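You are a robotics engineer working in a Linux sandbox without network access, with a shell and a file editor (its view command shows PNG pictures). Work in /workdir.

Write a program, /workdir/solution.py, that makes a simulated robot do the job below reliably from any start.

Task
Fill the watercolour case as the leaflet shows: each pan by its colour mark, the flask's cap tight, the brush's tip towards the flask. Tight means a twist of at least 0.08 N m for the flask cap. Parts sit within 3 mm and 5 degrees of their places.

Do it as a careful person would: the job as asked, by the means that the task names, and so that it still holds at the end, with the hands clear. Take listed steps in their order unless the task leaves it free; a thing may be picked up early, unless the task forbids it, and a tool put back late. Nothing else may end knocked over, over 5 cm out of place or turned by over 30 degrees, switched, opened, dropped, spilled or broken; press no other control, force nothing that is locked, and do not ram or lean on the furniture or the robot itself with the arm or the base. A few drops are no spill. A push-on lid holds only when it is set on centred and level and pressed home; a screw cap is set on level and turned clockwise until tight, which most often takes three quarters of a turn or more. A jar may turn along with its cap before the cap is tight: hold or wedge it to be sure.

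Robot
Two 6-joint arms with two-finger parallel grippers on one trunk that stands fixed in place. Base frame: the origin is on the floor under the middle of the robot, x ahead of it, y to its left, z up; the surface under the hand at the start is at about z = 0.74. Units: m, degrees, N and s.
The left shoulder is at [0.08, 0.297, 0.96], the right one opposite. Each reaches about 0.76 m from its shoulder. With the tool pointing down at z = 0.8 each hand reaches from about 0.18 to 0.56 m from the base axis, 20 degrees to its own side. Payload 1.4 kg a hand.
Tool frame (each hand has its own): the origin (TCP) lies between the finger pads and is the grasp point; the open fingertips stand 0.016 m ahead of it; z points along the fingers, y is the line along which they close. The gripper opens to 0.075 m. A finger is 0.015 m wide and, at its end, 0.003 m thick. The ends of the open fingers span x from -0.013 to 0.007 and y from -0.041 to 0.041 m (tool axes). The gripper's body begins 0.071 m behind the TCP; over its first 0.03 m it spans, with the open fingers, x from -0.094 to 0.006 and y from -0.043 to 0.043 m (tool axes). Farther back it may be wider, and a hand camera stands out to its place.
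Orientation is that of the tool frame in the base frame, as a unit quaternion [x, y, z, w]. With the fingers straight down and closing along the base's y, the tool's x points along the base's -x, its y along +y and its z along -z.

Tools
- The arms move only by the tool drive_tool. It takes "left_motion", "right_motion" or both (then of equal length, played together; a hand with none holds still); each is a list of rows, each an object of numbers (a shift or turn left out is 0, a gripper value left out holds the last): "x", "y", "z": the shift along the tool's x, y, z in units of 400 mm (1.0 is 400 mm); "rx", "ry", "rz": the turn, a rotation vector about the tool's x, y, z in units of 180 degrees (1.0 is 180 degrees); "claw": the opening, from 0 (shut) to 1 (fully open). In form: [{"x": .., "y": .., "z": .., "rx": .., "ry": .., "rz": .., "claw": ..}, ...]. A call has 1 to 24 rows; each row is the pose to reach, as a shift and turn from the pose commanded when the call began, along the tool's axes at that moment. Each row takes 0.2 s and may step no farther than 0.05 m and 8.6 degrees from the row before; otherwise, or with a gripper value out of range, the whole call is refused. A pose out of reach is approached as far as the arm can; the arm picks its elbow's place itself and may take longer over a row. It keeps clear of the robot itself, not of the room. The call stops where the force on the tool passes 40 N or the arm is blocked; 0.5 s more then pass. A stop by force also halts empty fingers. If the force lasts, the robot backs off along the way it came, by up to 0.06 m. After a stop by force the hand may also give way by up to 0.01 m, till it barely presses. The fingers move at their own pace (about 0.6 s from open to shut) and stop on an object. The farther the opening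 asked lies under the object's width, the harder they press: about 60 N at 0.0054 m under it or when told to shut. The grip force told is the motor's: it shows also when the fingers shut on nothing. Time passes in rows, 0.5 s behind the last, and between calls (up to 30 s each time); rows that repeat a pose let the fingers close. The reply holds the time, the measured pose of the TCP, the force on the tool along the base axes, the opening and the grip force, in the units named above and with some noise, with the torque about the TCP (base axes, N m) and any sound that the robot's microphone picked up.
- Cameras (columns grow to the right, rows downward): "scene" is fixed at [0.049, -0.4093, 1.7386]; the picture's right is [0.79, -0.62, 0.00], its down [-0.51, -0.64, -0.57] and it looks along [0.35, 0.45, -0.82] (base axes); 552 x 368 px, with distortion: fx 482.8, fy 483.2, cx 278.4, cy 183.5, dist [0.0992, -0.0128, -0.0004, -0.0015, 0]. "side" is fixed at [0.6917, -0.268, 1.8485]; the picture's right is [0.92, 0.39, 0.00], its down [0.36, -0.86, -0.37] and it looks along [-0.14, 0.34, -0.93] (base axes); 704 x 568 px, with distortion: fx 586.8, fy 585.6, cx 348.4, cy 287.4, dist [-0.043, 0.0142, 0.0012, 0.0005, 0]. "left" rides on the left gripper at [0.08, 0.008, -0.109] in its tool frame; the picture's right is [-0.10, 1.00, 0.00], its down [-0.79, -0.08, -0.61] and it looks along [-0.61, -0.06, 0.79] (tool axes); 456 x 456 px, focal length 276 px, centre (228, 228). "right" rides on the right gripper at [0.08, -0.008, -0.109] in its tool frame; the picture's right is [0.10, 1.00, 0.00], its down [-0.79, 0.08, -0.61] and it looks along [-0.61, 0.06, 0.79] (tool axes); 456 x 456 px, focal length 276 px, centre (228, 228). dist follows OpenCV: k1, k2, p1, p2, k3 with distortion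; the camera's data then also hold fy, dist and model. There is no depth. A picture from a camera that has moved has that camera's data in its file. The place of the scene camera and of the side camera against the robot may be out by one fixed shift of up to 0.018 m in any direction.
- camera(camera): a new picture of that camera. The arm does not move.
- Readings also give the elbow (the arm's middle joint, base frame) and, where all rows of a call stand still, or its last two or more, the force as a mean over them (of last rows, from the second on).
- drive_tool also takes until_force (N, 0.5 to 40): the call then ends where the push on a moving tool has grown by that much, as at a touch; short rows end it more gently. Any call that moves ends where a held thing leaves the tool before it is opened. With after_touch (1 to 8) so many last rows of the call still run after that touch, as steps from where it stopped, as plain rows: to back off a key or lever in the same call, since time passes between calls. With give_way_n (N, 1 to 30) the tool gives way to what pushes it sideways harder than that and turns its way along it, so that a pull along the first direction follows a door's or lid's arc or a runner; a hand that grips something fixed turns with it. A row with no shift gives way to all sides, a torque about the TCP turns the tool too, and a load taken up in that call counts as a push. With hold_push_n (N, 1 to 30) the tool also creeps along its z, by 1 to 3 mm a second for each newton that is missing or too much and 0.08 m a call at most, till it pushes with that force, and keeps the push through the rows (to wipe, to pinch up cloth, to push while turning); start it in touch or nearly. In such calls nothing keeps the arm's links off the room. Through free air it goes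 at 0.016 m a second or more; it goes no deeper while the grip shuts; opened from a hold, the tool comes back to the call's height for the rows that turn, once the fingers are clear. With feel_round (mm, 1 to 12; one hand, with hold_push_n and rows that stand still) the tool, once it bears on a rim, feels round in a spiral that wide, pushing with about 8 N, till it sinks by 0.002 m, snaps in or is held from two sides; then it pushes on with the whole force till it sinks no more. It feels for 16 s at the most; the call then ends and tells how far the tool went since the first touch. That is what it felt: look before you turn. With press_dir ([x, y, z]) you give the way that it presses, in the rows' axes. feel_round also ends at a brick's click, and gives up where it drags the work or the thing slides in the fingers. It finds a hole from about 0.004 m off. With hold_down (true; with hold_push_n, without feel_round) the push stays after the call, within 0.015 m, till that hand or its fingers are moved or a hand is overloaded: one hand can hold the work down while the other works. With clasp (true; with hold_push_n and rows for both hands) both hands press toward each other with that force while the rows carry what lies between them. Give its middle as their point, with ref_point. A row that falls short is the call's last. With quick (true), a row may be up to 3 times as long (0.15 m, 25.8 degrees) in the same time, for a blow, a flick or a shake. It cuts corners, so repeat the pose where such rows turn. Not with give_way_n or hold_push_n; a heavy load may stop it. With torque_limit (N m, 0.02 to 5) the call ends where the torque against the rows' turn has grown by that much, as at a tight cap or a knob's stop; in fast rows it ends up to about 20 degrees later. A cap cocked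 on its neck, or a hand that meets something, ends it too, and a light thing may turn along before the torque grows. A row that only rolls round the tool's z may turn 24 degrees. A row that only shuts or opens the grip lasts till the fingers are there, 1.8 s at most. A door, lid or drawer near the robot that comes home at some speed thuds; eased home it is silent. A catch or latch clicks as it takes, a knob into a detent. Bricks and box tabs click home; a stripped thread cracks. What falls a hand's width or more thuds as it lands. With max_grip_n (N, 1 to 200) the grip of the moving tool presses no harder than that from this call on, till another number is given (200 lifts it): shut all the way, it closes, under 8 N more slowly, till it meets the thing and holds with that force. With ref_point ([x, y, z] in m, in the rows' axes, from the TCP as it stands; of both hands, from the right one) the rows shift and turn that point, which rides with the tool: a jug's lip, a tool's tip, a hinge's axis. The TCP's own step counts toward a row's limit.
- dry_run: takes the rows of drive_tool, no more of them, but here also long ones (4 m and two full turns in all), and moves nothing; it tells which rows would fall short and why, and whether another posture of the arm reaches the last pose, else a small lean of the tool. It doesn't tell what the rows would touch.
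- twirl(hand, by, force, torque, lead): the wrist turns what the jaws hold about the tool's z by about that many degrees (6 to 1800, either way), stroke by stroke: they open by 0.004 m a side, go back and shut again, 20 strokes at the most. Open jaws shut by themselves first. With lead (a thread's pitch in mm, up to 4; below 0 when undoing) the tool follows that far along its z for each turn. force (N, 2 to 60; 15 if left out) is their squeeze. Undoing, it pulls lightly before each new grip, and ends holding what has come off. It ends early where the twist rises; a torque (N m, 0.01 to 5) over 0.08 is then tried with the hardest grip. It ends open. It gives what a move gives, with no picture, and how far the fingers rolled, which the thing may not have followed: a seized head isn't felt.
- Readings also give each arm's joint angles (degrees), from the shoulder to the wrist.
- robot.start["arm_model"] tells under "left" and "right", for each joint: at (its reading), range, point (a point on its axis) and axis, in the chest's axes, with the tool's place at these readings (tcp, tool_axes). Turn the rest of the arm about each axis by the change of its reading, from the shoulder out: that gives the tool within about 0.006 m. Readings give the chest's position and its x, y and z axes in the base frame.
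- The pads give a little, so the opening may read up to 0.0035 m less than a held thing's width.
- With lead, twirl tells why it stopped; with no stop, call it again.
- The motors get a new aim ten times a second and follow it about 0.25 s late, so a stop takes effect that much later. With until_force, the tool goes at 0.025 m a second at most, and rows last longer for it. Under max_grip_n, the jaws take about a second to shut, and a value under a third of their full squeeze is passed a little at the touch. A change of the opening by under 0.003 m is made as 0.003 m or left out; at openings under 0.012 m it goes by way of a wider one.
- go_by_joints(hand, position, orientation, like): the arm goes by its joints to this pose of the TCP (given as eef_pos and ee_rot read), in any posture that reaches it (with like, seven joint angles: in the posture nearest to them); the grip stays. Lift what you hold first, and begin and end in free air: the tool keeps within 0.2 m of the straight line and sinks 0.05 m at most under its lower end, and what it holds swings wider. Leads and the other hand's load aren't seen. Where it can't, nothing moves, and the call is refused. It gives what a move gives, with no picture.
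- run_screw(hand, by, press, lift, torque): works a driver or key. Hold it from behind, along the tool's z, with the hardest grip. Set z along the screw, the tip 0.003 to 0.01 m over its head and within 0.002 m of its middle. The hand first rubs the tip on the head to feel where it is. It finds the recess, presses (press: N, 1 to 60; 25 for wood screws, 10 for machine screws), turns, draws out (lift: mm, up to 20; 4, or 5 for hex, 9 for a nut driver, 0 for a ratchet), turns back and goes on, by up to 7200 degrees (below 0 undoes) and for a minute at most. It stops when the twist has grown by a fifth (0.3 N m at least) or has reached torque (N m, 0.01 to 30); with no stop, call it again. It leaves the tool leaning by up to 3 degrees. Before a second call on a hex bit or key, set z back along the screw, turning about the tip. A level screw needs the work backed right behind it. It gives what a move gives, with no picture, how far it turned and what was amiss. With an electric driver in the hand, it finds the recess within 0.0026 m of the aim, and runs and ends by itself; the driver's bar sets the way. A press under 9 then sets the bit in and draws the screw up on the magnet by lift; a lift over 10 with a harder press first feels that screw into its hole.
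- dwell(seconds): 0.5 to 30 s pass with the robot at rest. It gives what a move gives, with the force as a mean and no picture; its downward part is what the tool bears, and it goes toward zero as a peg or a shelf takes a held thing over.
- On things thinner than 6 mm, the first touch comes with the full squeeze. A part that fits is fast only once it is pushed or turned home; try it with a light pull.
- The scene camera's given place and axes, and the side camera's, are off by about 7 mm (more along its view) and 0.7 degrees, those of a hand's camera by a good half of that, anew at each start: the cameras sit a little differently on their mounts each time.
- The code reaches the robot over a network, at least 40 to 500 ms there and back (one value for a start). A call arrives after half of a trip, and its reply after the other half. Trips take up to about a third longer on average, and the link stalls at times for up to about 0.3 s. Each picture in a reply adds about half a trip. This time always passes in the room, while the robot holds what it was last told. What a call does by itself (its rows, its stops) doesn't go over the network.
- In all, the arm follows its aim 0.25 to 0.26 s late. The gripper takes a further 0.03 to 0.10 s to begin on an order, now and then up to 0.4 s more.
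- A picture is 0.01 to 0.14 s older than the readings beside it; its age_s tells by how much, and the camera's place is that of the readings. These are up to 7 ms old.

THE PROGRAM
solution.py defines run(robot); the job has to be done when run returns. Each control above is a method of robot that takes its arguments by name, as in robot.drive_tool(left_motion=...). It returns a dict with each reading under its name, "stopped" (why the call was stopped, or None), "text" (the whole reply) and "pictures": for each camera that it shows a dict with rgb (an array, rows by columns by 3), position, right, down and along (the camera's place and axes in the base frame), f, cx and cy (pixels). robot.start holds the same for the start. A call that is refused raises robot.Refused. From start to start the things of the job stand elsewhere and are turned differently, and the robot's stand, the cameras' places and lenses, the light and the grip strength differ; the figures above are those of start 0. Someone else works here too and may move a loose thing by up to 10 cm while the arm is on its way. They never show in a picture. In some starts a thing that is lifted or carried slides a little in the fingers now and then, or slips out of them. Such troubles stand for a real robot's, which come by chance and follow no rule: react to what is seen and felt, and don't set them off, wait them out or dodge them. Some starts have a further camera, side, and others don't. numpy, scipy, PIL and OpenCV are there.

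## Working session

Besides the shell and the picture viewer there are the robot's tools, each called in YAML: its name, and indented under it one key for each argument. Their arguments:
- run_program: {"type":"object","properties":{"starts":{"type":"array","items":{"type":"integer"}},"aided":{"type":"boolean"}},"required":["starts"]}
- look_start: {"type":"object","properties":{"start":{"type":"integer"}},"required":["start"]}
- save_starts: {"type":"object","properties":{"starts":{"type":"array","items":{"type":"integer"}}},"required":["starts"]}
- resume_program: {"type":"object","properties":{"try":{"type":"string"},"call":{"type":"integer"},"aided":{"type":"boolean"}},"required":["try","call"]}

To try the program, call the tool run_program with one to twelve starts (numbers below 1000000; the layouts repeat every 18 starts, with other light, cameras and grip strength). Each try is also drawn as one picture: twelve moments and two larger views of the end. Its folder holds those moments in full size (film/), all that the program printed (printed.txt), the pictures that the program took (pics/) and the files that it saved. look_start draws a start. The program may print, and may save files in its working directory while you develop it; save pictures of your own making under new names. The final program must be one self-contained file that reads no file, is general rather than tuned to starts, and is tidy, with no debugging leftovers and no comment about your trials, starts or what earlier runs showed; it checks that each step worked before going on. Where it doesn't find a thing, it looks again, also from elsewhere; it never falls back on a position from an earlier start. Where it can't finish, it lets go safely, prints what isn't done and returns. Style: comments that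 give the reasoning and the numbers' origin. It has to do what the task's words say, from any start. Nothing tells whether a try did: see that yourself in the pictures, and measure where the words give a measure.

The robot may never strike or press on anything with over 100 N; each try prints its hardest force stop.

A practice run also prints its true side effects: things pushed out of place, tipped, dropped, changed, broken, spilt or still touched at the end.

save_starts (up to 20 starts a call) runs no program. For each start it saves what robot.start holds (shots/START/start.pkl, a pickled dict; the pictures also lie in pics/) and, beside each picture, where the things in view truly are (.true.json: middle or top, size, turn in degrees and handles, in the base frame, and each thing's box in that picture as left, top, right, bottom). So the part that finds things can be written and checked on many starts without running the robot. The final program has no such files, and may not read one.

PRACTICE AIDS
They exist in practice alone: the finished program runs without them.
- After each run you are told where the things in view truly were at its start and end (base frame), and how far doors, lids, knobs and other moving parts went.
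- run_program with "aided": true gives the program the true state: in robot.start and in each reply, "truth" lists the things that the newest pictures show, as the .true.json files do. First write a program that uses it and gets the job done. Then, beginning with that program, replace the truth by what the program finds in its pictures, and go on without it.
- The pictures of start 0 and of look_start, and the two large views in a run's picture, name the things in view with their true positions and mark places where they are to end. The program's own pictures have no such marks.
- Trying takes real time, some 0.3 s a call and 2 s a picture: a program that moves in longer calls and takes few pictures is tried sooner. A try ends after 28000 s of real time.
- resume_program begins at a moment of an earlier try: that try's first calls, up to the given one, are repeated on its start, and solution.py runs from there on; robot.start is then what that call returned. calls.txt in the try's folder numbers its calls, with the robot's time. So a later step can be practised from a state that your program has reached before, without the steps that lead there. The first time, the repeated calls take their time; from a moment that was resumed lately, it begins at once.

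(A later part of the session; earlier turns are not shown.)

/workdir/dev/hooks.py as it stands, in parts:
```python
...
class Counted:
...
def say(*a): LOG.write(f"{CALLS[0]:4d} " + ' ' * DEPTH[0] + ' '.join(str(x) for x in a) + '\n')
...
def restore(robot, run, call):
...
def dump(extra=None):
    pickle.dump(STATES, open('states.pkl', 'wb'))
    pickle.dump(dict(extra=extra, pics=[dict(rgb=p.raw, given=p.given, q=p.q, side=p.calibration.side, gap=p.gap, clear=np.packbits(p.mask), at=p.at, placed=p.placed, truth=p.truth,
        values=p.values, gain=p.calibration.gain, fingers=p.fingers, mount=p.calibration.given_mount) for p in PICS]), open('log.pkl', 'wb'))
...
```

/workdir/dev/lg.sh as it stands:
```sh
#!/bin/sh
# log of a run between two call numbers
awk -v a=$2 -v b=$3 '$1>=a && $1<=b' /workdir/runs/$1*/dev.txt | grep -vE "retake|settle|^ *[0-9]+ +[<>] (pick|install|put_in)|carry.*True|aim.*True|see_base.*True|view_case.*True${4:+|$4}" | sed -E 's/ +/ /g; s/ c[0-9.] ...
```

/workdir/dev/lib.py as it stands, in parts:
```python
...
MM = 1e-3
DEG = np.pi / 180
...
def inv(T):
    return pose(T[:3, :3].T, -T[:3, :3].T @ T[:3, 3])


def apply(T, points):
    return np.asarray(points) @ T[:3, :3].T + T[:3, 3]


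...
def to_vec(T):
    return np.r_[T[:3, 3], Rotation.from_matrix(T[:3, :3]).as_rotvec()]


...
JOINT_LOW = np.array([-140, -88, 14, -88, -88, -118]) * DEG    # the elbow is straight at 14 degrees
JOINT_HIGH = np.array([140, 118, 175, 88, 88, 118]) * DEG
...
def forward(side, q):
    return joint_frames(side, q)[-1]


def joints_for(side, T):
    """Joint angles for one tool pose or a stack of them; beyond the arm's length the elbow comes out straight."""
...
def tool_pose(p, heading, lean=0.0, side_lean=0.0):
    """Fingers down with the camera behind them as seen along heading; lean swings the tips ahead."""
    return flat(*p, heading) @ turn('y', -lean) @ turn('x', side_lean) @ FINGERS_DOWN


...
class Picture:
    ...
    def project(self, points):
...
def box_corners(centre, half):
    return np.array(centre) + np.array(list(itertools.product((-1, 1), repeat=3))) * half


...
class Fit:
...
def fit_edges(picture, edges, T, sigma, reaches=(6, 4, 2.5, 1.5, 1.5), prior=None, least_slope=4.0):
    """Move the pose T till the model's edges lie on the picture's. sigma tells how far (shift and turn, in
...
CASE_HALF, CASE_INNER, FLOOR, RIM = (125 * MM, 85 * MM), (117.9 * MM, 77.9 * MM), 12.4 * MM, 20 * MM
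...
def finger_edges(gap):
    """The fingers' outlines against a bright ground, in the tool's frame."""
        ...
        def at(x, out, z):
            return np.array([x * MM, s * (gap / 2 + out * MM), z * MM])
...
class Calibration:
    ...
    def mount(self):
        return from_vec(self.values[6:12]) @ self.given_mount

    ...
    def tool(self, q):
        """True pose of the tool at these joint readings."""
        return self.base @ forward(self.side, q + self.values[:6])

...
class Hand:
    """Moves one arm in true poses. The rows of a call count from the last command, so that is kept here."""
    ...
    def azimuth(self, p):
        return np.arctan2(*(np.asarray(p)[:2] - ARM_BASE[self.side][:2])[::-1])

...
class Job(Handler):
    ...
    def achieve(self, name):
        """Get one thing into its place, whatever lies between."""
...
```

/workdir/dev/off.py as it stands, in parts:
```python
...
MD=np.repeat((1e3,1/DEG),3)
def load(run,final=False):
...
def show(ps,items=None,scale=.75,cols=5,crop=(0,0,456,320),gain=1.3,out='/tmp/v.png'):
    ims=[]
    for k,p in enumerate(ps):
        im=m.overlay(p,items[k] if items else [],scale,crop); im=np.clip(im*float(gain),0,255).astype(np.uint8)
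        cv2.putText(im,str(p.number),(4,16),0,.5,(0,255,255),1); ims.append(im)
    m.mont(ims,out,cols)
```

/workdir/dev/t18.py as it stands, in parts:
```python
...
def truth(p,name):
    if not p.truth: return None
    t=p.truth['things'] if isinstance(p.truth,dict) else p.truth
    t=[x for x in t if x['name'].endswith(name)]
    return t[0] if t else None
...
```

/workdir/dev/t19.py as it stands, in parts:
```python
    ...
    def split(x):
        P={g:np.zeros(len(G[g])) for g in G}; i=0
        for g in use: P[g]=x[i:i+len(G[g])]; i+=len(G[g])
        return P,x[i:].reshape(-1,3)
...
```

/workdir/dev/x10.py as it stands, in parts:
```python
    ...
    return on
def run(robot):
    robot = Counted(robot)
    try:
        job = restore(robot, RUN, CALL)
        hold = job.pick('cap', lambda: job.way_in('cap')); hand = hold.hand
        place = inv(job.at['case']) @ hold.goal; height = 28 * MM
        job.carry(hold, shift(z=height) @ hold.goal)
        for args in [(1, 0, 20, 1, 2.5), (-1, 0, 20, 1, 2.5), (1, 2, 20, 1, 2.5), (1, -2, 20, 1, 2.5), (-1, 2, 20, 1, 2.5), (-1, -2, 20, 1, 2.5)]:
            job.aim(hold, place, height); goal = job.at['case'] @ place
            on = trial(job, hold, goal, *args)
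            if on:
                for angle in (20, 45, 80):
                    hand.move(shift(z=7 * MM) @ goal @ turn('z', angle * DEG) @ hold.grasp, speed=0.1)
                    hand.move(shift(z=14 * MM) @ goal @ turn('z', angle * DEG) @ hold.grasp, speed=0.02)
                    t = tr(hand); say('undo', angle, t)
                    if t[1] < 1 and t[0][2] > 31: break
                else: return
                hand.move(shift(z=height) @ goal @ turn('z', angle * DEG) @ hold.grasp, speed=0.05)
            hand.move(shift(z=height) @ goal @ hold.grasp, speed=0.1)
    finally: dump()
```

```bash
cd /workdir/dev; python3 - <<'EOF'
from off import *
ps,_=load('032_start117')
for p in ps[76:92]+ps[126:132]:
    T=p.calibration.tool(p.q); print(p.number,p.calibration.side,(T[:3,3]*1e3).round(),(p.q/DEG).round())
EOF
sed -n '292,332p' ../runs/032_start117/calls.txt | awk '{printf "%s:%s:%s ", $1,$2,substr($4,1,3)}'; echo; sh lg.sh 032_start117 529 560 | head -20
```

```text
76 left [531.  87. 824.] [-21.  67.  35.  77. -24. -88.]
77 left [342. 270. 808.] [ -1.  17. 127.  38. -24. -93.]
78 left [349. 272. 764.] [ -0.  25. 128.  29. -24. -94.]
79 left [561.  73. 797.] [-25.  58.  61.  36.   3.   5.]
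80 left [564.  71. 821.] [-25.  58.  56.  41.   3.   5.]
81 left [538.  81. 825.] [-25.  53.  63.  42.   1.   1.]
82 right [528. -25. 911.] [30. 55. 41. 60.  2. -0.]
83 right [467.  -6. 815.] [37. 60. 51. 59.  7. 33.]
84 right [398.  26. 910.] [45. 51. 46. 75.  7. 35.]
85 left [414. 187. 937.] [-18.  26.  81.  66.   1.   1.]
86 left [404. 180. 900.] [-19.  31.  83.  65.   1.   4.]
87 left [ 336.  465. 1026.] [31. 20. 71. 87.  0. -2.]
88 left [ 319.  474. 1033.] [34. 17. 73. 87.  1. -2.]
89 left [ 397.  347. 1030.] [ 6. 19. 71. 83.  4.  3.]
90 left [ 296.  440. 1054.] [32.  6. 80. 87.  0.  6.]
91 right [ 513. -385.  912.] [-8. 49. 49. 79.  8. 64.]
126 left [419. 376. 959.] [ 8. 14. 93. 57. 15. 27.]
127 left [409. 162. 768.] [-18.  49.  86.  51.   1.  37.]
128 left [234. 307. 785.] [ 15.  20. 137.  42.   1.  72.]
129 left [360.  71. 908.] [-38.  21.  95.  50.  -4. -19.]
130 left [369.  43. 910.] [-40.  33.  77.  62.   1.   1.]
131 left [318. -12. 815.] [-50.  47.  77.  56.   1.   6.]
292:440.5:cam 293:443.0:dri 294:443.2:cam 295:443.4:cam 296:449.0:dri 297:450.5:dri 298:455.2:dri 299:456.1:dri 300:456.2:cam 301:456.5:cam 302:460.6:dri 303:460.8:cam 304:461.1:cam 305:463.3:dri 306:464.4:dri 307:465.5:dri 308:466.6:dri 309:467.6:dri 310:472.3:dri 311:474.0:dri 312:475.1:dri 313:477.8:dri 314:481.7:dri 315:481.9:cam 316:482.1:cam 317:484.0:dri 318:484.9:dri 319:487.9:dri 320:488.0:cam 321:488.3:cam 322:490.6:dri 323:490.7:cam 324:491.0:cam 325:495.8:dri 326:498.9:dri 327:500.0:dri 328:501.1:dri 329:503.8:dri 330:506.2:dri 331:510.8:dri 332:511.7:dri 
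 529 sits p136 red = True fit67/0.99 [-0.3 0.4 -0.4 0.5 -0.1 0.1] true(404,23,12,-62,t0)
 529 < achieve = True 
 529 CHECKPOINT achieve ('red',) t=774.4 cpu=58
 529 > achieve purple
 535 see p137 purple 20.0m 209.4m = True (294.3,-291.4,-0.8,-30.2)true(296,-289,0,-30,t1)
 536 STOPPED drive_tool stopped in row 2 (right hand): the force on the tool passed its limit at 46 N (the readings are from after the stop)
 539 close_on <purple right w21 l5 g43.0> = False 
 542 see p138 purple 20.0m 209.4m = True (293.7,-291.2,-1.1,-30.6)true(295,-289,0,-31,t0)
 547 close_on <purple right w21 l5 g20.2> = True 
 549 see_held <purple right w21 l5 g20.2> p139 = True [ 0.1 0.9 0.6 1.9 0.2 -0.2]
 553 see_held <purple right w21 l5 g20.2> p140 = True [ 0. 0. 0. -0. 0. -0.]
 558 tip_in <purple right w21 l5 g20.0> (422.1,-10.3,11.3,-62.1) 0 = True [-0.4 -0.4 0.6 0. 0.1 -0.1]
```

```bash
cd /workdir/dev; cat x10.py | head -20; cat > x11.py <<'EOF'
def run(robot):
    robot = Counted(robot)
    job = restore(robot, '032_start117', 295)
    _d = Hand.drive
    def d(self, commands, gap=None, **o):
        r = _d(self, commands, gap, **o)
        say('drive', self.side, len(commands), (self.read[:3,3]-self.command[:3,3])*1e3, self.q/DEG, [l for l in self.reply['text'].split('\n') if not l.startswith(('left', 'right', 'chest'))])
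        if CALLS[0] > 324: raise SystemExit
        return r
    Hand.drive = d
    _t = Hand.take
    def t(self, reply):
        _t(self, reply); say('   take', self.side, self.read[:3,3]*1e3, self.q/DEG, [l for l in self.reply['text'].split('\n') if not l.startswith(('left', 'right', 'chest'))])
    Hand.take = t
    try: job.achieve('red')
    except SystemExit: pass
EOF
sed -i 's/^def run(robot):$/def run(robot):/' x11.py; cat build.sh; sh build.sh x11.py
```

```text
RUN, CALL = '027_start103', 396
def tr(hand):
    p = hand.look(); t = p.truth; t = t['things'] if isinstance(t, dict) else t
    f = [x for x in t if x['name'] == 'water flask'][0]; c = [x for x in t if x['name'] == 'flask cap'][0]
    return (np.array(c['centre']) - f['centre']) * 1e3, round(f['centre'][2] * 1e3 - 776), f['tilt'], c['tilt'], p.number
def trial(job, hold, goal, side, err, tilt, over, draw):
    hand = hold.hand
    neck = shift(z=job.ENTRY[CAP]) @ goal
    low = side * unit(hold.grasp[:3, 1] * (1, 1, 0)); aside = np.cross(UP, low)
    def held(out, up, tilt):
        return neck @ from_vec(np.r_[(out * low + err * aside + up * UP) * MM, tilt * DEG * aside]) @ hold.grasp
    hand.move(held(5, 5, 0), held(5, -3, 0), speed=0.03)
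    ref = (hold.pose[2, 3] - neck[2, 3]) / MM
    hand.move(held(5, ref + 5, 0), held(4, ref + 5, tilt), held(4, ref + over, tilt), speed=0.04)
    job.settle(hand, held(4, ref + over, tilt), 1 * MM)
    a = to_vec(inv(held(4, ref + over, tilt)) @ hand.pose)[:3] * 1e3
    hand.move(held(-draw, ref + over, tilt), speed=0.02)
    t1 = tr(hand)
    hand.move(held(-draw, ref + over - 2, tilt / 2), held(-draw, ref - 3, 0), held(0, ref - 7, 0), speed=0.02)
    z = (hold.pose[2, 3] - neck[2, 3]) / MM
cd /workdir/parts; cat p[0-9]*.py > /workdir/dev/lib.py
if [ -n "$1" ]; then cat /workdir/dev/lib.py /workdir/dev/hooks.py /workdir/dev/$1 > /workdir/solution.py; fi
```

resume_program:
  try: "032_start117"
  call: 295
  aided: true

```text
start 117: the program ran to its end; ended at 500 s after 31 calls; force stops 0; side effects: none; picture: runs/033_start117/film.png
truly, at the start (base frame, m): watercolour case middle [0.6, 0.014, 0.752], turned -19.0 degrees; pan insert middle [0.591, 0.251, 0.751], turned -12.0 degrees; paint pan middle [0.391, -0.184, 0.747], turned -122.0 degrees; paint pan middle [0.345, 0.266, 0.747], turned 86.0 degrees; paint pan middle [0.463, 0.42, 0.747], turned 20.0 degrees; paint pan middle [0.296, -0.289, 0.747], turned -30.0 degrees; paint pan middle [0.404, 0.281, 0.747], turned -16.0 degrees; paint pan middle [0.382, 0.04, 0.747], turned -83.0 degrees; paint pan middle [0.414, -0.245, 0.747], turned -23.0 degrees; paint pan middle [0.348, 0.358, 0.747], turned -5.0 degrees; water flask middle [0.55, -0.147, 0.764], turned 170.0 degrees; wash brush middle [0.663, -0.202, 0.757], turned -119.0 degrees; flask cap middle [0.538, -0.225, 0.747], turned 153.0 degrees
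truly, at the end (base frame, m): watercolour case middle [0.395, 0.027, 0.752], turned -43.0 degrees; pan insert middle [0.386, 0.061, 0.763], turned -43.0 degrees; paint pan middle [0.364, 0.116, 0.759], turned 137.0 degrees; paint pan middle [0.39, 0.091, 0.759], turned 137.0 degrees; paint pan middle [0.463, 0.42, 0.747], turned 20.0 degrees; paint pan middle [0.296, -0.289, 0.747], turned -30.0 degrees; paint pan middle [0.404, 0.281, 0.747], turned -16.0 degrees; paint pan middle [0.289, -0.161, 0.747], turned 0.0 degrees; paint pan middle [0.414, -0.245, 0.747], turned -23.0 degrees; paint pan middle [0.348, 0.358, 0.747], turned -5.0 degrees; water flask middle [0.55, -0.147, 0.764], turned 170.0 degrees; wash brush middle [0.663, -0.202, 0.757], turned -119.0 degrees; flask cap middle [0.538, -0.225, 0.747], turned 153.0 degrees; brush rest middle [0.667, -0.195, 0.748], turned -119.0 degrees; leaflet middle [0.867, -0.014, 0.873], turned -90.0 degrees
```

```bash
cd /workdir; grep -E "take|drive" runs/033_start117/dev.txt | cut -c1-330
```

```text
 296      take left [ 215.   489.6 1001.1] [49.7  4.  95.7 80.5  1.6  0.4] ['t: 448.9']
 297      take left [ 214.7  489.4 1000.9] [49.7  4.  95.7 80.6  1.6  0.3] ['t: 450.4']
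 297   drive left 23 [ 0.6 -0.9 -0.1] [49.7  4.  95.7 80.6  1.6  0.3] ['t: 450.4']
 298      take right [525.7 -19.9 913.2] [30.4 53.7 42.4 59.2  2.  -0.3] ['t: 455.1']
 299      take right [525.8 -19.9 913.2] [30.4 53.8 42.3 59.2  2.  -0.3] ['t: 456.0']
 299   drive right 21 [-2.   0.6  3.6] [30.4 53.8 42.3 59.2  2.  -0.3] ['t: 456.0']
 301   retake 1 [-0.1  0.3 -0.4  0.2  0.1  0.2] elbow 42
 302      take right [465.   -0.1 816.7] [36.8 59.9 51.  59.3  7.3 33.2] ['t: 460.6']
 302   drive right 11 [2.8 0.7 7.7] [36.8 59.9 51.  59.3  7.3 33.2] ['t: 460.6']
 304   retake 1 [-0.1  0.4 -0.7  0.3  0.1  0.2] elbow 50
 305      take right [463.2   0.7 770.4] [37.  62.3 57.1 50.5  7.3 33.1] ['t: 463.4']
 305   drive right 7 [3.  0.4 7.3] [37.  62.3 57.1 50.5  7.3 33.1] ['t: 463.4']
 306      take right [462.9   0.9 770.1] [37.  62.2 57.2 50.4  7.4 33.2] ['t: 464.4']
 306   drive right 2 [ 2.8 -0.7  6.4] [37.  62.2 57.2 50.4  7.4 33.2] ['t: 464.4']
 307      take right [462.7   1.  770.1] [37.1 62.2 57.2 50.4  7.3 33.2] ['t: 465.5']
 307   drive right 2 [ 2.5 -1.8  5.6] [37.1 62.2 57.2 50.4  7.3 33.2] ['t: 465.5']
 308      take right [462.8   1.1 770.2] [37.1 62.5 56.6 51.   7.3 33.2] ['t: 466.6']
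 308   drive right 2 [ 2.3 -2.8  4.9] [37.1 62.5 56.6 51.   7.3 33.2] ['t: 466.6']
 309      take right [461.4   1.9 770.6] [37.2 62.4 56.7 51.1  7.5 33.2] ['t: 467.7']
 309   drive right 1 [ 0.9 -2.   5.3] [37.2 62.4 56.7 51.1  7.5 33.2] ['t: 467.7']
 310      take right [289.7  42.9 772. ] [56.3 41.1 97.2 28.7  0.8  4.4] ['t: 472.4']
 311      take right [254.8  78.9 772.8] [ 62.5  44.1  91.4  32.8  -3.4 -16.1] ['t: 474.0']
 311   drive right 36 [-17.1 -77.4   3.5] [ 62.5  44.1  91.4  32.8  -3.4 -16.1] ['t: 474.0']
 312      take right [248.4  81.8 772.5] [ 63.2  44.1  91.4  32.8  -2.9 -16.8] ['t: 475.1']
 312   drive right 1 [-23.5 -74.5   3.2] [ 63.2  44.1  91.4  32.8  -2.9 -16.8] ['t: 475.1']
 313      take right [260.2  10.7 817.5] [ 57.4  28.1 106.9  33.3   5.8  24.7] ['t: 477.8']
 313   drive right 6 [ 10.  -73.5  -7.1] [ 57.4  28.1 106.9  33.3   5.8  24.7] ['t: 477.8']
 314      take right [398.   34.  913.9] [45.3 51.5 44.5 76.   6.9 35.9] ['t: 481.9']
 314   drive right 13 [24.8 16.7  5.1] [45.3 51.5 44.5 76.   6.9 35.9] ['t: 481.9']
 316   retake 1 [-0.2  0.5 -0.9  0.4  0.1  0.2] elbow 44
 317      take right [435.7  49.5 921.9] [44.1 62.5 21.8 83.9  7.6 48. ] ['t: 484.3']
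 318      take right [443.9  42.8 920.5] [42.9 63.4 20.3 84.2  7.6 47.5] ['t: 485.1']
 318   drive right 20 [224.1 537.7 -80.9] [42.9 63.4 20.3 84.2  7.6 47.5] ['t: 485.1']
 319      take left [416.2 188.5 938.3] [-17.9  26.9  79.9  67.    1.6   1.4] ['t: 488.1']
 319   drive left 18 [ 40.6 152.3  29.7] [-17.9  26.9  79.9  67.    1.6   1.4] ['t: 488.1']
 321   retake 1 [ 0.  -0.1  0.1 -0.2  0.1 -0.1] elbow 80
 322      take left [406.4 179.5 901.2] [-19.1  31.9  81.4  66.1   1.3   5.3] ['t: 491.0']
 322   drive left 14 [ 89.  196.5  91.3] [-19.1  31.9  81.4  66.1   1.3   5.3] ['t: 491.0']
 324   retake 1 [ 0.1 -0.1  0.2 -0.2  0.  -0.1] elbow 82
 325      take left [404.4 254.8 923.1] [-7.3 25.2 86.3 66.4  0.9  4.6] ['t: 496.3']
 326      take left [408.1 179.  858.7] [-18.8  34.4  87.4  57.4   0.6   5.2] ['t: 499.6']
 326   drive left 29 [ 90.6 194.8  94.5] [-18.8  34.4  87.4  57.4   0.6   5.2] ['t: 499.6']
```

```bash
cd /workdir/dev; cat > x11.py <<'EOF'
def run(robot):
    robot = Counted(robot)
    job = restore(robot, '032_start117', 295)
    _t = Hand.take
    def t(self, reply):
        _t(self, reply)
        if CALLS[0] in (310, 311, 317): say('   take', self.side, repr(reply['text']), [k for k in reply if not k.startswith(('left_', 'right_'))], reply['stopped'])
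        if CALLS[0] > 316: raise SystemExit
    Hand.take = t
    try: job.achieve('red')
    except SystemExit: pass
EOF
sh build.sh x11.py
```

```text
(no output)
```

resume_program:
  try: "032_start117"
  call: 295
  aided: true

```text
start 117: the program ran to its end; ended at 484 s after 22 calls; force stops 0; side effects: none; picture: runs/034_start117/film.png
truly, at the start (base frame, m): watercolour case middle [0.6, 0.014, 0.752], turned -19.0 degrees; pan insert middle [0.591, 0.251, 0.751], turned -12.0 degrees; paint pan middle [0.391, -0.184, 0.747], turned -122.0 degrees; paint pan middle [0.345, 0.266, 0.747], turned 86.0 degrees; paint pan middle [0.463, 0.42, 0.747], turned 20.0 degrees; paint pan middle [0.296, -0.289, 0.747], turned -30.0 degrees; paint pan middle [0.404, 0.281, 0.747], turned -16.0 degrees; paint pan middle [0.382, 0.04, 0.747], turned -83.0 degrees; paint pan middle [0.414, -0.245, 0.747], turned -23.0 degrees; paint pan middle [0.348, 0.358, 0.747], turned -5.0 degrees; water flask middle [0.55, -0.147, 0.764], turned 170.0 degrees; wash brush middle [0.663, -0.202, 0.757], turned -119.0 degrees; flask cap middle [0.538, -0.225, 0.747], turned 153.0 degrees
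truly, at the end (base frame, m): watercolour case middle [0.394, 0.029, 0.752], turned -44.0 degrees; pan insert middle [0.385, 0.062, 0.763], turned -43.0 degrees; paint pan middle [0.363, 0.117, 0.759], turned 136.0 degrees; paint pan middle [0.39, 0.092, 0.759], turned 136.0 degrees; paint pan middle [0.463, 0.42, 0.747], turned 20.0 degrees; paint pan middle [0.296, -0.289, 0.747], turned -30.0 degrees; paint pan middle [0.404, 0.281, 0.747], turned -16.0 degrees; paint pan middle [0.289, -0.161, 0.747], turned 0.0 degrees; paint pan middle [0.414, -0.245, 0.747], turned -23.0 degrees; paint pan middle [0.348, 0.358, 0.747], turned -5.0 degrees; water flask middle [0.55, -0.147, 0.764], turned 170.0 degrees; wash brush middle [0.663, -0.202, 0.757], turned -119.0 degrees; flask cap middle [0.538, -0.225, 0.747], turned 153.0 degrees; brush rest middle [0.667, -0.195, 0.748], turned -119.0 degrees; leaflet middle [0.867, -0.014, 0.873], turned -90.0 degrees
```

```bash
cd /workdir; grep -E "take " runs/034_start117/dev.txt | grep -v retake | cut -c1-1300
```

```text
 310      take right "t: 472.4\nleft_eef_pos: [0.214, 0.4884, 1.001]\nleft_ee_rot: [-0.423, 0.906, 0.012, -0.007]\nleft_ft_force: [1.1, 0.5, 0.2]\nleft_moment: [0.04, -0.03, 0.0]\nleft_finger_gap: 0.0748\nleft_finger_force: 0.1\nleft_joint angles: [-49.8, 3.7, 0.0, 96.1, 80.5, 91.6, 0.4]\nleft_elbow: [0.084, 0.3281, 1.2229]\nright_eef_pos: [0.29, 0.0445, 0.7721]\nright_ee_rot: [-0.503, 0.857, 0.058, 0.098]\nright_ft_force: [3.0, -2.2, 0.4]\nright_moment: [0.09, 0.06, -0.01]\nright_finger_gap: 0.0069\nright_finger_force: 57.0\nright_joint angles: [56.3, 41.3, 0.0, 96.7, 28.9, 88.9, -4.4]\nright_elbow: [0.168, -0.1379, 1.158]\nright joints allow a turn about the tool's z of: [120.0, -110.0]\nchest position: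 [0.0001, -0.0001, 0.96]\nchest axes: [[1.0, 0.0, -0.0001], [0.0, 1.0, 0.0], [0.0001, 0.0, 1.0]]" ['stopped', 'text', 't', "right joints allow a turn about the tool's z of", 'chest position', 'chest axes', 'truth', 'pictures'] None
 311      take right "t: 474.1\nleft_eef_pos: [0.214, 0.4884, 1.001]\nleft_ee_rot: [-0.423, 0.906, 0.012, -0.007]\nleft_ft_force: [0.9, 0.7, 0.0]\nleft_moment: [0.05, 0.0, -0.01]\nleft_finger_gap: 0.0748\nleft_finger_force: 0.0\nleft_joint angles: [-49.8, 3.7, 0.0, 96.1, 80.5, 91.6, 0.4]\nleft_elbow: [0.084, 0.3281, 1.2229]\nright_eef_pos: [0.2544, 0.0802, 0.7726]\nright_ee_rot: [-0.388, 0.915, 0.045, 0.097]\nright_ft_force: [2.7, -4.3, 0.4]\nright_moment: [0.22, 0.13, 0.11]\nright_finger_gap: 0.0069\nright_finger_force: 56.9\nright_joint angles: [62.5, 44.2, 0.0, 91.2, 32.7, 93.1, 16.2]\nright_elbow: [0.154, -0.119, 1.149]\nright hand out of reach, approached as far as the arm can: row 5 (row 5: the arm would meet the robot's body; short by 0.005 m and 2.0 degrees)\nright joints allow a turn about the tool's z of: [0.0, -50.0]\nchest position: [0.0001, -0.0001, 0.96]\nchest axes: [[1.0, 0.0, -0.0001], [0.0, 1.0, 0.0], [0.0001, 0.0, 1.0]]" ['stopped', 'text', 't', 'right hand out of reach, approached as far as the arm can', "right joints allow a turn about the tool's z of", 'chest position', 'chest axes', 'truth', 'pictures'] None
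 317      take right "t: 484.4\nleft_eef_pos: [0.2139, 0.4884, 1.001]\nleft_ee_rot: [-0.424, 0.906, 0.012, -0.008]\nleft_ft_force: [1.0, 0.0, 0.7]\nleft_moment: [0.05, -0.01, -0.03]\nleft_finger_gap: 0.0748\nleft_finger_force: 0.1\nleft_joint angles: [-49.8, 3.6, 0.0, 96.1, 80.5, 91.6, 0.4]\nleft_elbow: [0.084, 0.3281, 1.2229]\nright_eef_pos: [0.434, 0.0478, 0.9241]\nright_ee_rot: [0.723, -0.68, -0.062, -0.103]\nright_ft_force: [-4.5, -3.8, -1.9]\nright_moment: [0.24, -0.35, -0.03]\nright_finger_gap: 0.075\nright_finger_force: 0.0\nright_joint angles: [44.1, 61.4, 0.0, 23.4, 83.6, 82.4, -48.6]\nright_elbow: [0.2411, -0.1249, 1.0862]\nright hand out of reach, approached as far as the arm can: row 2 (row 2: joint 4 at its end (1 is at the shoulder); short by 0.005 m and 2.0 degrees)\nright joints allow a turn about the tool's z of: [0.0, -60.0]\nchest position: [0.0, -0.0001, 0.96]\nchest axes: [[1.0, 0.0, 0.0], [0.0, 1.0, 0.0], [0.0, 0.0, 1.0]]" ['stopped', 'text', 't', 'right hand out of reach, approached as far as the arm can', "right joints allow a turn about the tool's z of", 'chest position', 'chest axes', 'truth', 'pictures'] None
```

```bash
cd /workdir/dev; cat > x11.py <<'EOF'
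def run(robot):
    robot = Counted(robot)
    hands = [Hand(robot, 'left'), Hand(robot, 'right')]
    out = []
    for hand in hands:
        def ok(T):
            q0, q1 = hand.q, joints_for(hand.side, T)
            if min((q1 - JOINT_LOW).min(), (JOINT_HIGH - q1).min()) < 2 * DEG: return None
            rows = [dict(zip(('x', 'y', 'z', 'rx', 'ry', 'rz'), map(float, to_vec(inv(hand.command) @ T).round(6) / np.repeat((0.4, np.pi), 3))))]
            r = robot.dry_run(**{hand.side + '_motion': rows})
            if len(out) < 2 or 'body' in r['text'] and not any(o[-1] for o in out): say(r['text'][:400])
            out.append((hand.side, q1, T, 'body' in r['text'] or 'other arm' in r['text']))
            return not out[-1][-1]
        for z, lean in ((0.77, 0), (0.77, 20), (0.92, 0)) if hand.side == 'right' else ((0.77, 0),):
            for y in (-0.1, -0.03, 0.03, 0.08, 0.13, 0.18):
                line = ''
                for x in np.arange(0.18, 0.37, 0.03):
                    p = (x, -hand.outward * y, z)
                    r = ok(tool_pose(p, hand.azimuth(p), lean * DEG))
                    line += '?' if r is None else '.' if r else 'X'
                say(hand.side, z, lean, y, line)
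    pickle.dump(out, open('body.pkl', 'wb'))
EOF
sh build.sh x11.py
```

```text
(no output)
```

run_program:
  starts: [117]
  aided: true

```text
start 117: the program ran to its end; ended at 26 s after 134 calls; force stops 0; side effects: none; picture: runs/035_start117/film.png
truly, at the start (base frame, m): watercolour case middle [0.6, 0.014, 0.752], turned -19.0 degrees; pan insert middle [0.591, 0.251, 0.751], turned -12.0 degrees; paint pan middle [0.391, -0.184, 0.747], turned -122.0 degrees; paint pan middle [0.345, 0.266, 0.747], turned 86.0 degrees; paint pan middle [0.463, 0.42, 0.747], turned 20.0 degrees; paint pan middle [0.296, -0.289, 0.747], turned -30.0 degrees; paint pan middle [0.404, 0.281, 0.747], turned -16.0 degrees; paint pan middle [0.382, 0.04, 0.747], turned -83.0 degrees; paint pan middle [0.414, -0.245, 0.747], turned -23.0 degrees; paint pan middle [0.348, 0.358, 0.747], turned -5.0 degrees; water flask middle [0.55, -0.147, 0.764], turned 170.0 degrees; wash brush middle [0.663, -0.202, 0.757], turned -119.0 degrees; flask cap middle [0.538, -0.225, 0.747], turned 153.0 degrees
truly, at the end (base frame, m): watercolour case middle [0.6, 0.014, 0.752], turned -19.0 degrees; pan insert middle [0.591, 0.251, 0.751], turned -12.0 degrees; paint pan middle [0.391, -0.184, 0.747], turned -122.0 degrees; paint pan middle [0.345, 0.266, 0.747], turned 86.0 degrees; paint pan middle [0.463, 0.42, 0.747], turned 20.0 degrees; paint pan middle [0.296, -0.289, 0.747], turned -30.0 degrees; paint pan middle [0.404, 0.281, 0.747], turned -16.0 degrees; paint pan middle [0.382, 0.04, 0.747], turned -83.0 degrees; paint pan middle [0.414, -0.245, 0.747], turned -23.0 degrees; paint pan middle [0.348, 0.358, 0.747], turned -5.0 degrees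; water flask middle [0.55, -0.147, 0.764], turned 170.0 degrees; wash brush middle [0.663, -0.202, 0.757], turned -119.0 degrees; flask cap middle [0.538, -0.225, 0.747], turned 153.0 degrees
```

```bash
cd /workdir; cat runs/035_start117/dev.txt | cut -c1-400
```

```text
   5 left hand would fall short: row 1 (row 1: the arm would meet the robot's body; short by 0.054 m and 11.0 degrees; no clear posture reaches the last pose from here)
   6 left hand would fall short: row 1 (row 1: the arm would meet the robot's body; short by 0.011 m and 2.0 degrees; no clear posture reaches the last pose from here; it does with the tool turned by [-9.0, 12.0, 0.0] degrees about the base axes)
  11 left 0.77 0 -0.1 XX.....
  18 left 0.77 0 -0.03 XX.....
  25 left 0.77 0 0.03 XX.....
  32 left 0.77 0 0.08 XX.....
  36 left 0.77 0 0.13 XX..???
  36 left 0.77 0 0.18 ???????
  43 right 0.77 0 -0.1 XX.....
  50 right 0.77 0 -0.03 XX.....
  57 right 0.77 0 0.03 XX.....
  64 right 0.77 0 0.08 XX.XXXX
  68 right 0.77 0 0.13 XX.X???
  68 right 0.77 0 0.18 ???????
  75 right 0.77 20 -0.1 XXX....
  82 right 0.77 20 -0.03 XXX....
  89 right 0.77 20 0.03 XX.....
  96 right 0.77 20 0.08 XX.....
 103 right 0.77 20 0.13 XX..XXX
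 110 right 0.77 20 0.18 XX..XXX
 117 right 0.92 0 -0.1 .......
 124 right 0.92 0 -0.03 .......
 130 right 0.92 0 0.03 ......?
 134 right 0.92 0 0.08 ....???
 134 right 0.92 0 0.13 ???????
 134 right 0.92 0 0.18 ???????
```

```bash
cd /workdir/dev; python3 - <<'EOF'
from off import *
D=pickle.load(open('../runs/035_start117/body.pkl','rb'))
q=np.array([62.5,44.1,91.4,32.8,-3.4,-16.1])*DEG; D.append(('right',q,forward('right',q),True))
rows=[]
for side,q,T,bad in D:
    c=apply(T,(0.08,0,-0.109)); w=apply(T,(-0.044,0,-0.166))
    if T[0,3]<0.28: rows.append((c[0],c[1],c[2],w[0],w[2],T[0,3],T[1,3],bad))
rows=np.array(sorted(rows))
print(np.round(rows[(rows[:,0]>0.15)&(rows[:,0]<0.205)&(rows[:,2]<0.95)],3).astype(str)[:, [0,1,2,3,5,6,7]].tolist().__repr__().replace("'",'').replace('], ',']\n'))
print(rows[rows[:,2]>0.95][:3])
EOF
```

```text
[[0.153, -0.045, 0.879, 0.195, 0.18, 0.03, 1.0]
[0.153, 0.045, 0.879, 0.195, 0.18, -0.03, 1.0]
[0.153, 0.071, 0.845, 0.176, 0.18, 0.18, 1.0]
[0.155, -0.128, 0.845, 0.203, 0.21, -0.03, 1.0]
[0.156, -0.004, 0.879, 0.193, 0.18, -0.08, 1.0]
[0.156, 0.004, 0.879, 0.193, 0.18, 0.08, 1.0]
[0.158, -0.053, 0.879, 0.192, 0.18, -0.13, 1.0]
[0.158, 0.053, 0.879, 0.192, 0.18, 0.13, 1.0]
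[0.162, -0.164, 0.879, 0.236, 0.21, -0.1, 1.0]
[0.162, 0.164, 0.879, 0.236, 0.21, 0.1, 1.0]
[0.163, -0.072, 0.845, 0.204, 0.21, 0.03, 1.0]
[0.165, -0.184, 0.845, 0.23, 0.24, -0.1, 1.0]
[0.169, -0.025, 0.845, 0.204, 0.21, 0.08, 1.0]
[0.171, -0.1, 0.879, 0.231, 0.21, -0.03, 1.0]
[0.171, 0.1, 0.879, 0.231, 0.21, 0.03, 1.0]
[0.173, 0.024, 0.845, 0.205, 0.21, 0.13, 1.0]
[0.176, 0.073, 0.845, 0.205, 0.21, 0.18, 1.0]
[0.177, -0.043, 0.879, 0.228, 0.21, 0.03, 1.0]
[0.177, 0.043, 0.879, 0.228, 0.21, -0.03, 1.0]
[0.178, -0.124, 0.845, 0.231, 0.24, -0.03, 1.0]
[0.181, -0.006, 0.879, 0.226, 0.21, -0.08, 1.0]
[0.181, 0.006, 0.879, 0.226, 0.21, 0.08, 1.0]
[0.184, -0.054, 0.879, 0.224, 0.21, -0.13, 1.0]
[0.184, 0.054, 0.879, 0.224, 0.21, 0.13, 1.0]
[0.184, 0.006, 0.862, 0.26, 0.254, 0.079, 1.0]
[0.186, -0.069, 0.845, 0.233, 0.24, 0.03, 0.0]
[0.186, -0.159, 0.879, 0.269, 0.24, -0.1, 0.0]
[0.186, 0.159, 0.879, 0.269, 0.24, 0.1, 0.0]
[0.189, -0.178, 0.845, 0.259, 0.27, -0.1, 0.0]
[0.192, -0.022, 0.845, 0.233, 0.24, 0.08, 0.0]
[0.196, -0.097, 0.879, 0.264, 0.24, -0.03, 0.0]
[0.196, 0.097, 0.879, 0.264, 0.24, 0.03, 0.0]
[0.197, 0.026, 0.845, 0.234, 0.24, 0.13, 0.0]
[0.201, 0.075, 0.845, 0.235, 0.24, 0.18, 0.0]
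[0.201, -0.119, 0.845, 0.261, 0.27, -0.03, 0.0]
[0.202, -0.04, 0.879, 0.261, 0.24, 0.03, 0.0]
[0.202, 0.04, 0.879, 0.261, 0.24, -0.03, 0.0]]
[[ 0.14 -0.17  1.03  0.2   1.09  0.18 -0.1   0.  ]
 [ 0.15 -0.1   1.03  0.2   1.09  0.18 -0.03  0.  ]
 [ 0.15 -0.05  1.03  0.2   1.09  0.18  0.03  0.  ]]
```

```bash
cd /workdir/dev; sh lg.sh 032_start112 105 400 "see_held.*True|sits.*True|close_on.*True|see p.*True|CHECK|< achieve|tip_in.*True" | head -75
```

```text
 105 left False 7 off [ 0.4 -0.1 0.6 -2.2 -0.6 -0.1] mount [-3.6 2.3 3. -0.3 0.1 -0. ] base [-9.2 3.4 3.1 0.2 -0.4] rms [0.3 1.2 0.7 0. 0. 0
 105 right True 7 off [ 0.2 0.4 0.3 1.7 0.3 -1.2] mount [ 0.3 2.4 2.1 0.3 -0.2 0.2] base [ 6.7 -0.6 -2.1 -0.3 -0.7] rms [2.7 4.1 3.1 0.3 0.6
 105 calibrate = None None
 105 survey = None {'case': '(592.4,-52.5,0.0,-7.3)', 'insert': '(673.4,173.5,-0.3,8.7)', 'flask': '(478.3,-290.3,-0.4,17.8)', 'cap': '(574.
 105 > bring_case
 105 case_route = [way22(360.0,-80.0,0.0,-7.3),[orange]] 
 105 > set_aside orange []
 122 < set_aside = True 
 139 case_route = [way7(360.0,-80.0,0.0,0.0),[]] 
 151 case_route = [way4(360.0,-80.0,0.0,-2.4),[]] 
 166 case_route = [way4(360.0,-80.0,0.0,-2.0),[]] 
 181 case_route = [way4(360.0,-80.0,0.0,-1.3),[]] 
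 195 case_route = [way4(360.0,-80.0,0.0,-1.1),[]] 
 208 case_route = [way4(360.0,-80.0,0.0,-0.7),[]] 
 221 case_route = [way4(360.0,-80.0,0.0,-0.3),[]] 
 237 < bring_case = True 
 271 left True 11 off [ 0.4 0.3 0.6 -2.4 -0.5 -0.4] mount [-5.1 2.4 2.3 -0.2 0.3 -0.3] base [-10.8 2.3 1.9 0. -0.7] rms [0.4 1.1 0.6 0.1 0.1
 271 right True 11 off [ 0.2 0.6 0.5 1.4 0.2 -1.2] mount [ 0.3 2.4 2.2 0.2 -0.2 0.2] base [ 6.9 -0.4 -0.9 -0.2 -0.9] rms [2.2 3.3 2.5 0.3 0.
 271 calibrate = None None
 271 > achieve insert
 271 > set_aside insert
 271 < set_aside = False 
 271 > pull_insert
 279 > search insert
 282 < search = True 
 282 < pull_insert = True 
 282 > set_aside insert
 297 < set_aside = True 
 321 lower <insert left w8 l5 g7.3> (347.7,-56.2,13.4,0.2) 0 = True [ 0.1 -1.6 -0. -0.4 -0. -0.1]
 325 > achieve yellow
 346 tip_in <yellow right w21 l0 g19.8> (291.6,-33.0,11.0,-179.9) 0 = False [-6.4 -3.5 6.6 -1. 4.3 0.8]
 359 aim <yellow right w21 l0 g19.8> (-84.0,43.0,-727.6,180.0) 24.0m = False 
 359 > put_back <yellow right w21 l0 g19.8>
 366 < put_back = None 
 392 > achieve orange
```

```bash
cd /workdir/dev; awk '$1>=122 && $1<=185' ../runs/032_start112/dev.txt | grep -vE "retake" | sed -E 's/ +/ /g' | cut -c1-150 | head -24; awk '$1>=334 && $1<=360' ../runs/032_start112/dev.txt | grep -vE "retake" | sed -E 's/ +/ /g' | cut -c1-150;  python3 - <<'EOF'
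from off import *
D=pickle.load(open('../runs/032_start112/states.pkl','rb')); S=pickle.loads(D[105])['job'][2]
ps,_=load('032_start112',True)
for p in ps[16:36]:
    t=[x for x in (p.truth['things'] if isinstance(p.truth,dict) else p.truth or []) if 'case' in x['name']]
    print(p.number,p.calibration.side,(p.q/DEG).round(),t and (t[0]['centre'],t[0]['yaw']))
EOF
```

```text
 122 < set_aside = True 
 127 view_case right = True (592.4,-55.4,0.0,-7.5)true(594,-59,0,-8,t0)
 130 see_base p38 (-76.0,-81.5,-709.6,0.0) = True (592.4,-57.1,-0.6,-7.6)true(594,-59,0,-8,t0)
 132 settle right (506.4,-127.8,29.8,-7.6) = 1.3m [-1. 0.1 -0.8]
 133 close_on <case right w7 lean5 c-6.9 gap6.6> = True 
 139 view_case right = True (388.8,-82.0,0.0,-10.0)true(394,-85,0,-10,t0)
 139 case_route = [way7(360.0,-80.0,0.0,0.0),[]] 
 142 view_case right = True (391.0,-83.6,0.0,-10.3)true(394,-85,0,-10,t0)
 144 see_base p41 (0.0,81.5,-710.1,0.0) = True (390.0,-81.5,-0.5,-10.0)true(394,-85,0,-10,t0)
 145 settle right (404.1,-1.2,29.4,0.0) = 0.8m [-0. -0.6 -0.5]
 146 close_on <case right w7 lean0 c-7.5 gap6.6> = True 
 151 view_case right = True (377.6,-81.5,0.0,-2.4)true(381,-83,0,-2,t0)
 151 case_route = [way4(360.0,-80.0,0.0,-2.4),[]] 
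 154 view_case right = True (378.6,-81.1,0.0,-2.4)true(381,-83,0,-2,t0)
 156 see_base p44 (0.0,81.5,-710.1,0.0) = True (377.5,-79.1,-0.8,-2.1)true(381,-83,0,-2,t0)
 159 settle right (380.5,2.3,29.1,0.0) = 1.2m [-0.2 -0.8 -0.9]
 160 close_on <case right w7 lean0 c-7.5 gap6.6> = True 
 166 view_case right = True (377.2,-80.4,0.0,-2.0)true(380,-82,0,-2,t0)
 166 case_route = [way4(360.0,-80.0,0.0,-2.0),[]] 
 171 view_case left = True (377.2,-76.6,0.0,-1.7)true(380,-82,0,-2,t0)
 173 see_base p47 (0.0,81.5,-710.1,0.0) = True (377.5,-77.0,0.6,-1.5)true(380,-82,0,-2,t0)
 174 settle left (379.7,4.4,30.5,0.0) = 0.7m [-0.4 -0.4 -0.3]
 175 close_on <case left w7 lean0 c-7.5 gap6.6> = True 
 181 view_case left = True (375.7,-76.4,0.0,-1.3)true(379,-82,0,-1,t0)
 334 settle right (284.3,-214.3,22.8,0.0) = 0.7m [-0.6 -0.1 0.3]
 335 close_on <yellow right w21 lean0 c0.8 gap19.8> = True 
 336 see_held <yellow right w21 lean0 c0.8 gap19.8> p82 = True [ 0. 0.8 0.2 -0.4 0. 0.1]
 337 < pick = <yellow right w21 lean0 c0.8 gap19.8> 
 337 > put_in <yellow right w21 lean0 c0.8 gap19.8>
 339 carry <yellow right w21 lean0 c0.8 gap19.8> (292.6,-32.5,37.2,-179.9) = True 
 341 see_held <yellow right w21 lean0 c0.8 gap19.8> p83 = True [-0. -0. 0. 0. -0. -0.]
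 341 see_base p83 (-84.0,43.0,-727.6,180.0) = True (375.7,-75.8,-1.4,0.1)true(378,-80,0,0,t0)
 341 aim <yellow right w21 lean0 c0.8 gap19.8> (-84.0,43.0,-727.6,180.0) 24.0m = True 
 344 settle right (291.6,-32.9,48.6,-6.1) = 1.2m [ 0.1 -0. -1.2]
 346 tip_in <yellow right w21 lean0 c0.8 gap19.8> (291.6,-33.0,11.0,-179.9) 0 = False [-6.4 -3.5 6.6 -1. 4.3 0.8]
 349 see_held <yellow right w21 lean0 c0.8 gap19.8> p84 = True [ 0. 0. -0. 0. -0. -0.]
 349 see_base p84 (-84.0,43.0,-727.6,180.0) = True (376.8,-76.9,-0.8,-0.0)true(378,-80,0,0,t0)
 352 see_held <yellow right w21 lean0 c0.8 gap19.8> p85 = True [-0. -0. -0. 0. -0. -0.]
 352 see_base p85 (-84.0,43.0,-727.6,180.0) = True (376.6,-77.3,-1.3,-0.0)true(378,-80,0,0,t0)
 355 see_held <yellow right w21 lean0 c0.8 gap19.8> p86 = True [ 0. 0. -0. 0. -0. -0.]
 355 see_base p86 (-84.0,43.0,-727.6,180.0) = True (376.4,-77.4,-1.5,-0.1)true(378,-80,0,0,t0)
 358 see_held <yellow right w21 lean0 c0.8 gap19.8> p87 = True [-0. -0. -0. 0. -0. -0.]
 358 see_base p87 (-84.0,43.0,-727.6,180.0) = True (376.7,-77.2,-1.5,-0.0)true(378,-80,0,0,t0)
 359 aim <yellow right w21 lean0 c0.8 gap19.8> (-84.0,43.0,-727.6,180.0) 24.0m = False 
 359 > put_back <yellow right w21 lean0 c0.8 gap19.8>
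16 right [26. 56. 53. 49.  0. -0.] ([0.594, -0.059, 0.752], -8.0)
17 right [ 41.  43.  81.  34. -36. -74.] ([0.594, -0.059, 0.752], -8.0)
18 right [ 39.  58.  35.  73. -24. -31.] ([0.594, -0.059, 0.752], -8.0)
19 right [ 26.  35.  91.  20.  -5. -30.] ([0.594, -0.059, 0.752], -8.0)
20 right [ 25.   7. 118.  16.   1.   1.] ([0.594, -0.059, 0.752], -8.0)
21 right [10. 49. 50. 66. 27. 67.] ([0.594, -0.059, 0.752], -8.0)
22 right [11. 42. 82. 33. 34. 74.] ([0.594, -0.059, 0.752], -8.0)
23 right [25. 59. 50. 58. -9. 54.] ([0.594, -0.059, 0.752], -8.0)
24 left [-34.  60.  46.  44.   0.   0.] ([0.594, -0.059, 0.752], -8.0)
25 left [-13.  44.  64.  52. -33. -36.] ([0.594, -0.059, 0.752], -8.0)
26 left [-20.  57.  23.  84. -19. -14.] ([0.594, -0.059, 0.752], -8.0)
27 left [-29.  21. 104.  18.  -6.  10.] ([0.594, -0.059, 0.752], -8.0)
28 left [-36.  45.  79.  19.   9.  29.] ([0.594, -0.059, 0.752], -8.0)
29 left [-53.  44.  64.  51.  33.  35.] ([0.594, -0.059, 0.752], -8.0)
30 left [-41.  66.  19.  76.  18.  71.] ([0.594, -0.059, 0.752], -8.0)
31 left [-33.  67.  36.  65.   7. -35.] ([0.594, -0.059, 0.752], -8.0)
32 left [-27.  59.  43.  63.   1. -59.] ([0.594, -0.059, 0.752], -8.0)
33 left [-24.  55.  58.  50.  -6. -59.] ([0.594, -0.059, 0.752], -8.0)
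34 left [-51.  42.  88.  52.   0. -64.] ([0.594, -0.059, 0.752], -8.0)
35 left [-50.  47.  90.  45.   0. -64.] ([0.594, -0.059, 0.752], -8.0)
```

```bash
cd /workdir/dev; grep -hE "(left|right) (True|False)" ../runs/03[12]*/dev.txt | awk '{print $2,$3,$4,$(NF-5),$(NF-4),$(NF-3)}' | tr '\n' ';' ; python3 - <<'EOF'
from off import *
ps,_=load('032_start112')
for k in (31,32,33):
    p=ps[k]; p.clear[:]=0
    floor=p.project(apply(inv(p.T)@p.at['case'],box_corners((0,0,RIM),(*CASE_INNER,0))))
    cv2.fillConvexPoly(p.clear, cv2.convexHull(np.rint(floor).astype(np.int32)), 1)
    fit=fit_edges(p,finger_edges(p.gap),inv(p.calibration.mount),np.repeat((5*MM,.4*DEG),3),(10,6,3,1.5,1.5))
    print(k,fit.count,fit.share,fit.parts,to_vec(p.calibration.mount@fit.T)*MD)
ps2,_=load('032_start117')
show([ps[31],ps[32],ps[33],ps2[36]],None,.8,4)
EOF
```

```text
left True 7 [0.9 0.7 0.6;right True 7 [0.9 1.2 0.6;left True 11 [0.7 0.7 0.5;right True 11 [0.7 1. 0.6;left True 7 [0.9 0.6 0.5;right True 7 [0.7 1.1 0.4;left True 11 [0.8 0.6 0.5;right True 11 [0.7 0.8 0.5;left False 7 [2.9 3.5 6.5;right True 7 [0.5 1.3 0.6;left True 11 [2.4 2.8 5.1;right True 11 [0.5 1.1 0.7;left True 7 [0.9 0.4 0.5;right True 7 [1. 0.8 0.5;left True 11 [0.9 0.3 0.4;right True 11 [0.8 0.7 0.5;left False 7 [0.3 1.2 0.7;right True 7 [2.7 4.1 3.1;left True 11 [0.4 1.1 0.6;right True 11 [2.2 3.3 2.5;left True 7 [0.9 0.5 0.6;right True 8 [1. 1. 1.2;left True 7 [0.4 1.1 0.3;right False 7 [0.8 0.5 0.6;left True 11 [0.3 1. 0.6;right True 11 [0.7 0.6 0.8;left True 7 [0.5 0.9 0.3;right True 7 [0.8 0.7 0.4;left True 11 [0.4 0.8 0.4;right True 11 [0.7 0.7 0.6;left True 7 [2.9 3.6 4.7;right True 7 [0.7 0.3 0.2;left True 7 [0.7 1. 0.6;right True 7 [0.7 0.7 0.5;31 102 1.0 {np.str_('tip'): (np.int64(3), np.int64(3)), np.str_('back'):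 (np.int64(61), np.int64(61)), np.str_('face'): (np.int64(38), np.int64(38))} [ 1.46 -0.06  0.78 -0.08 -0.51  0.37]
32 93 1.0 {np.str_('back'): (np.int64(55), np.int64(55)), np.str_('face'): (np.int64(38), np.int64(38))} [ 1.4  -0.06  1.18 -0.03 -0.33  0.48]
33 84 1.0 {np.str_('back'): (np.int64(46), np.int64(46)), np.str_('face'): (np.int64(38), np.int64(38))} [ 1.41 -0.08  1.22 -0.02 -0.26  0.47]
```

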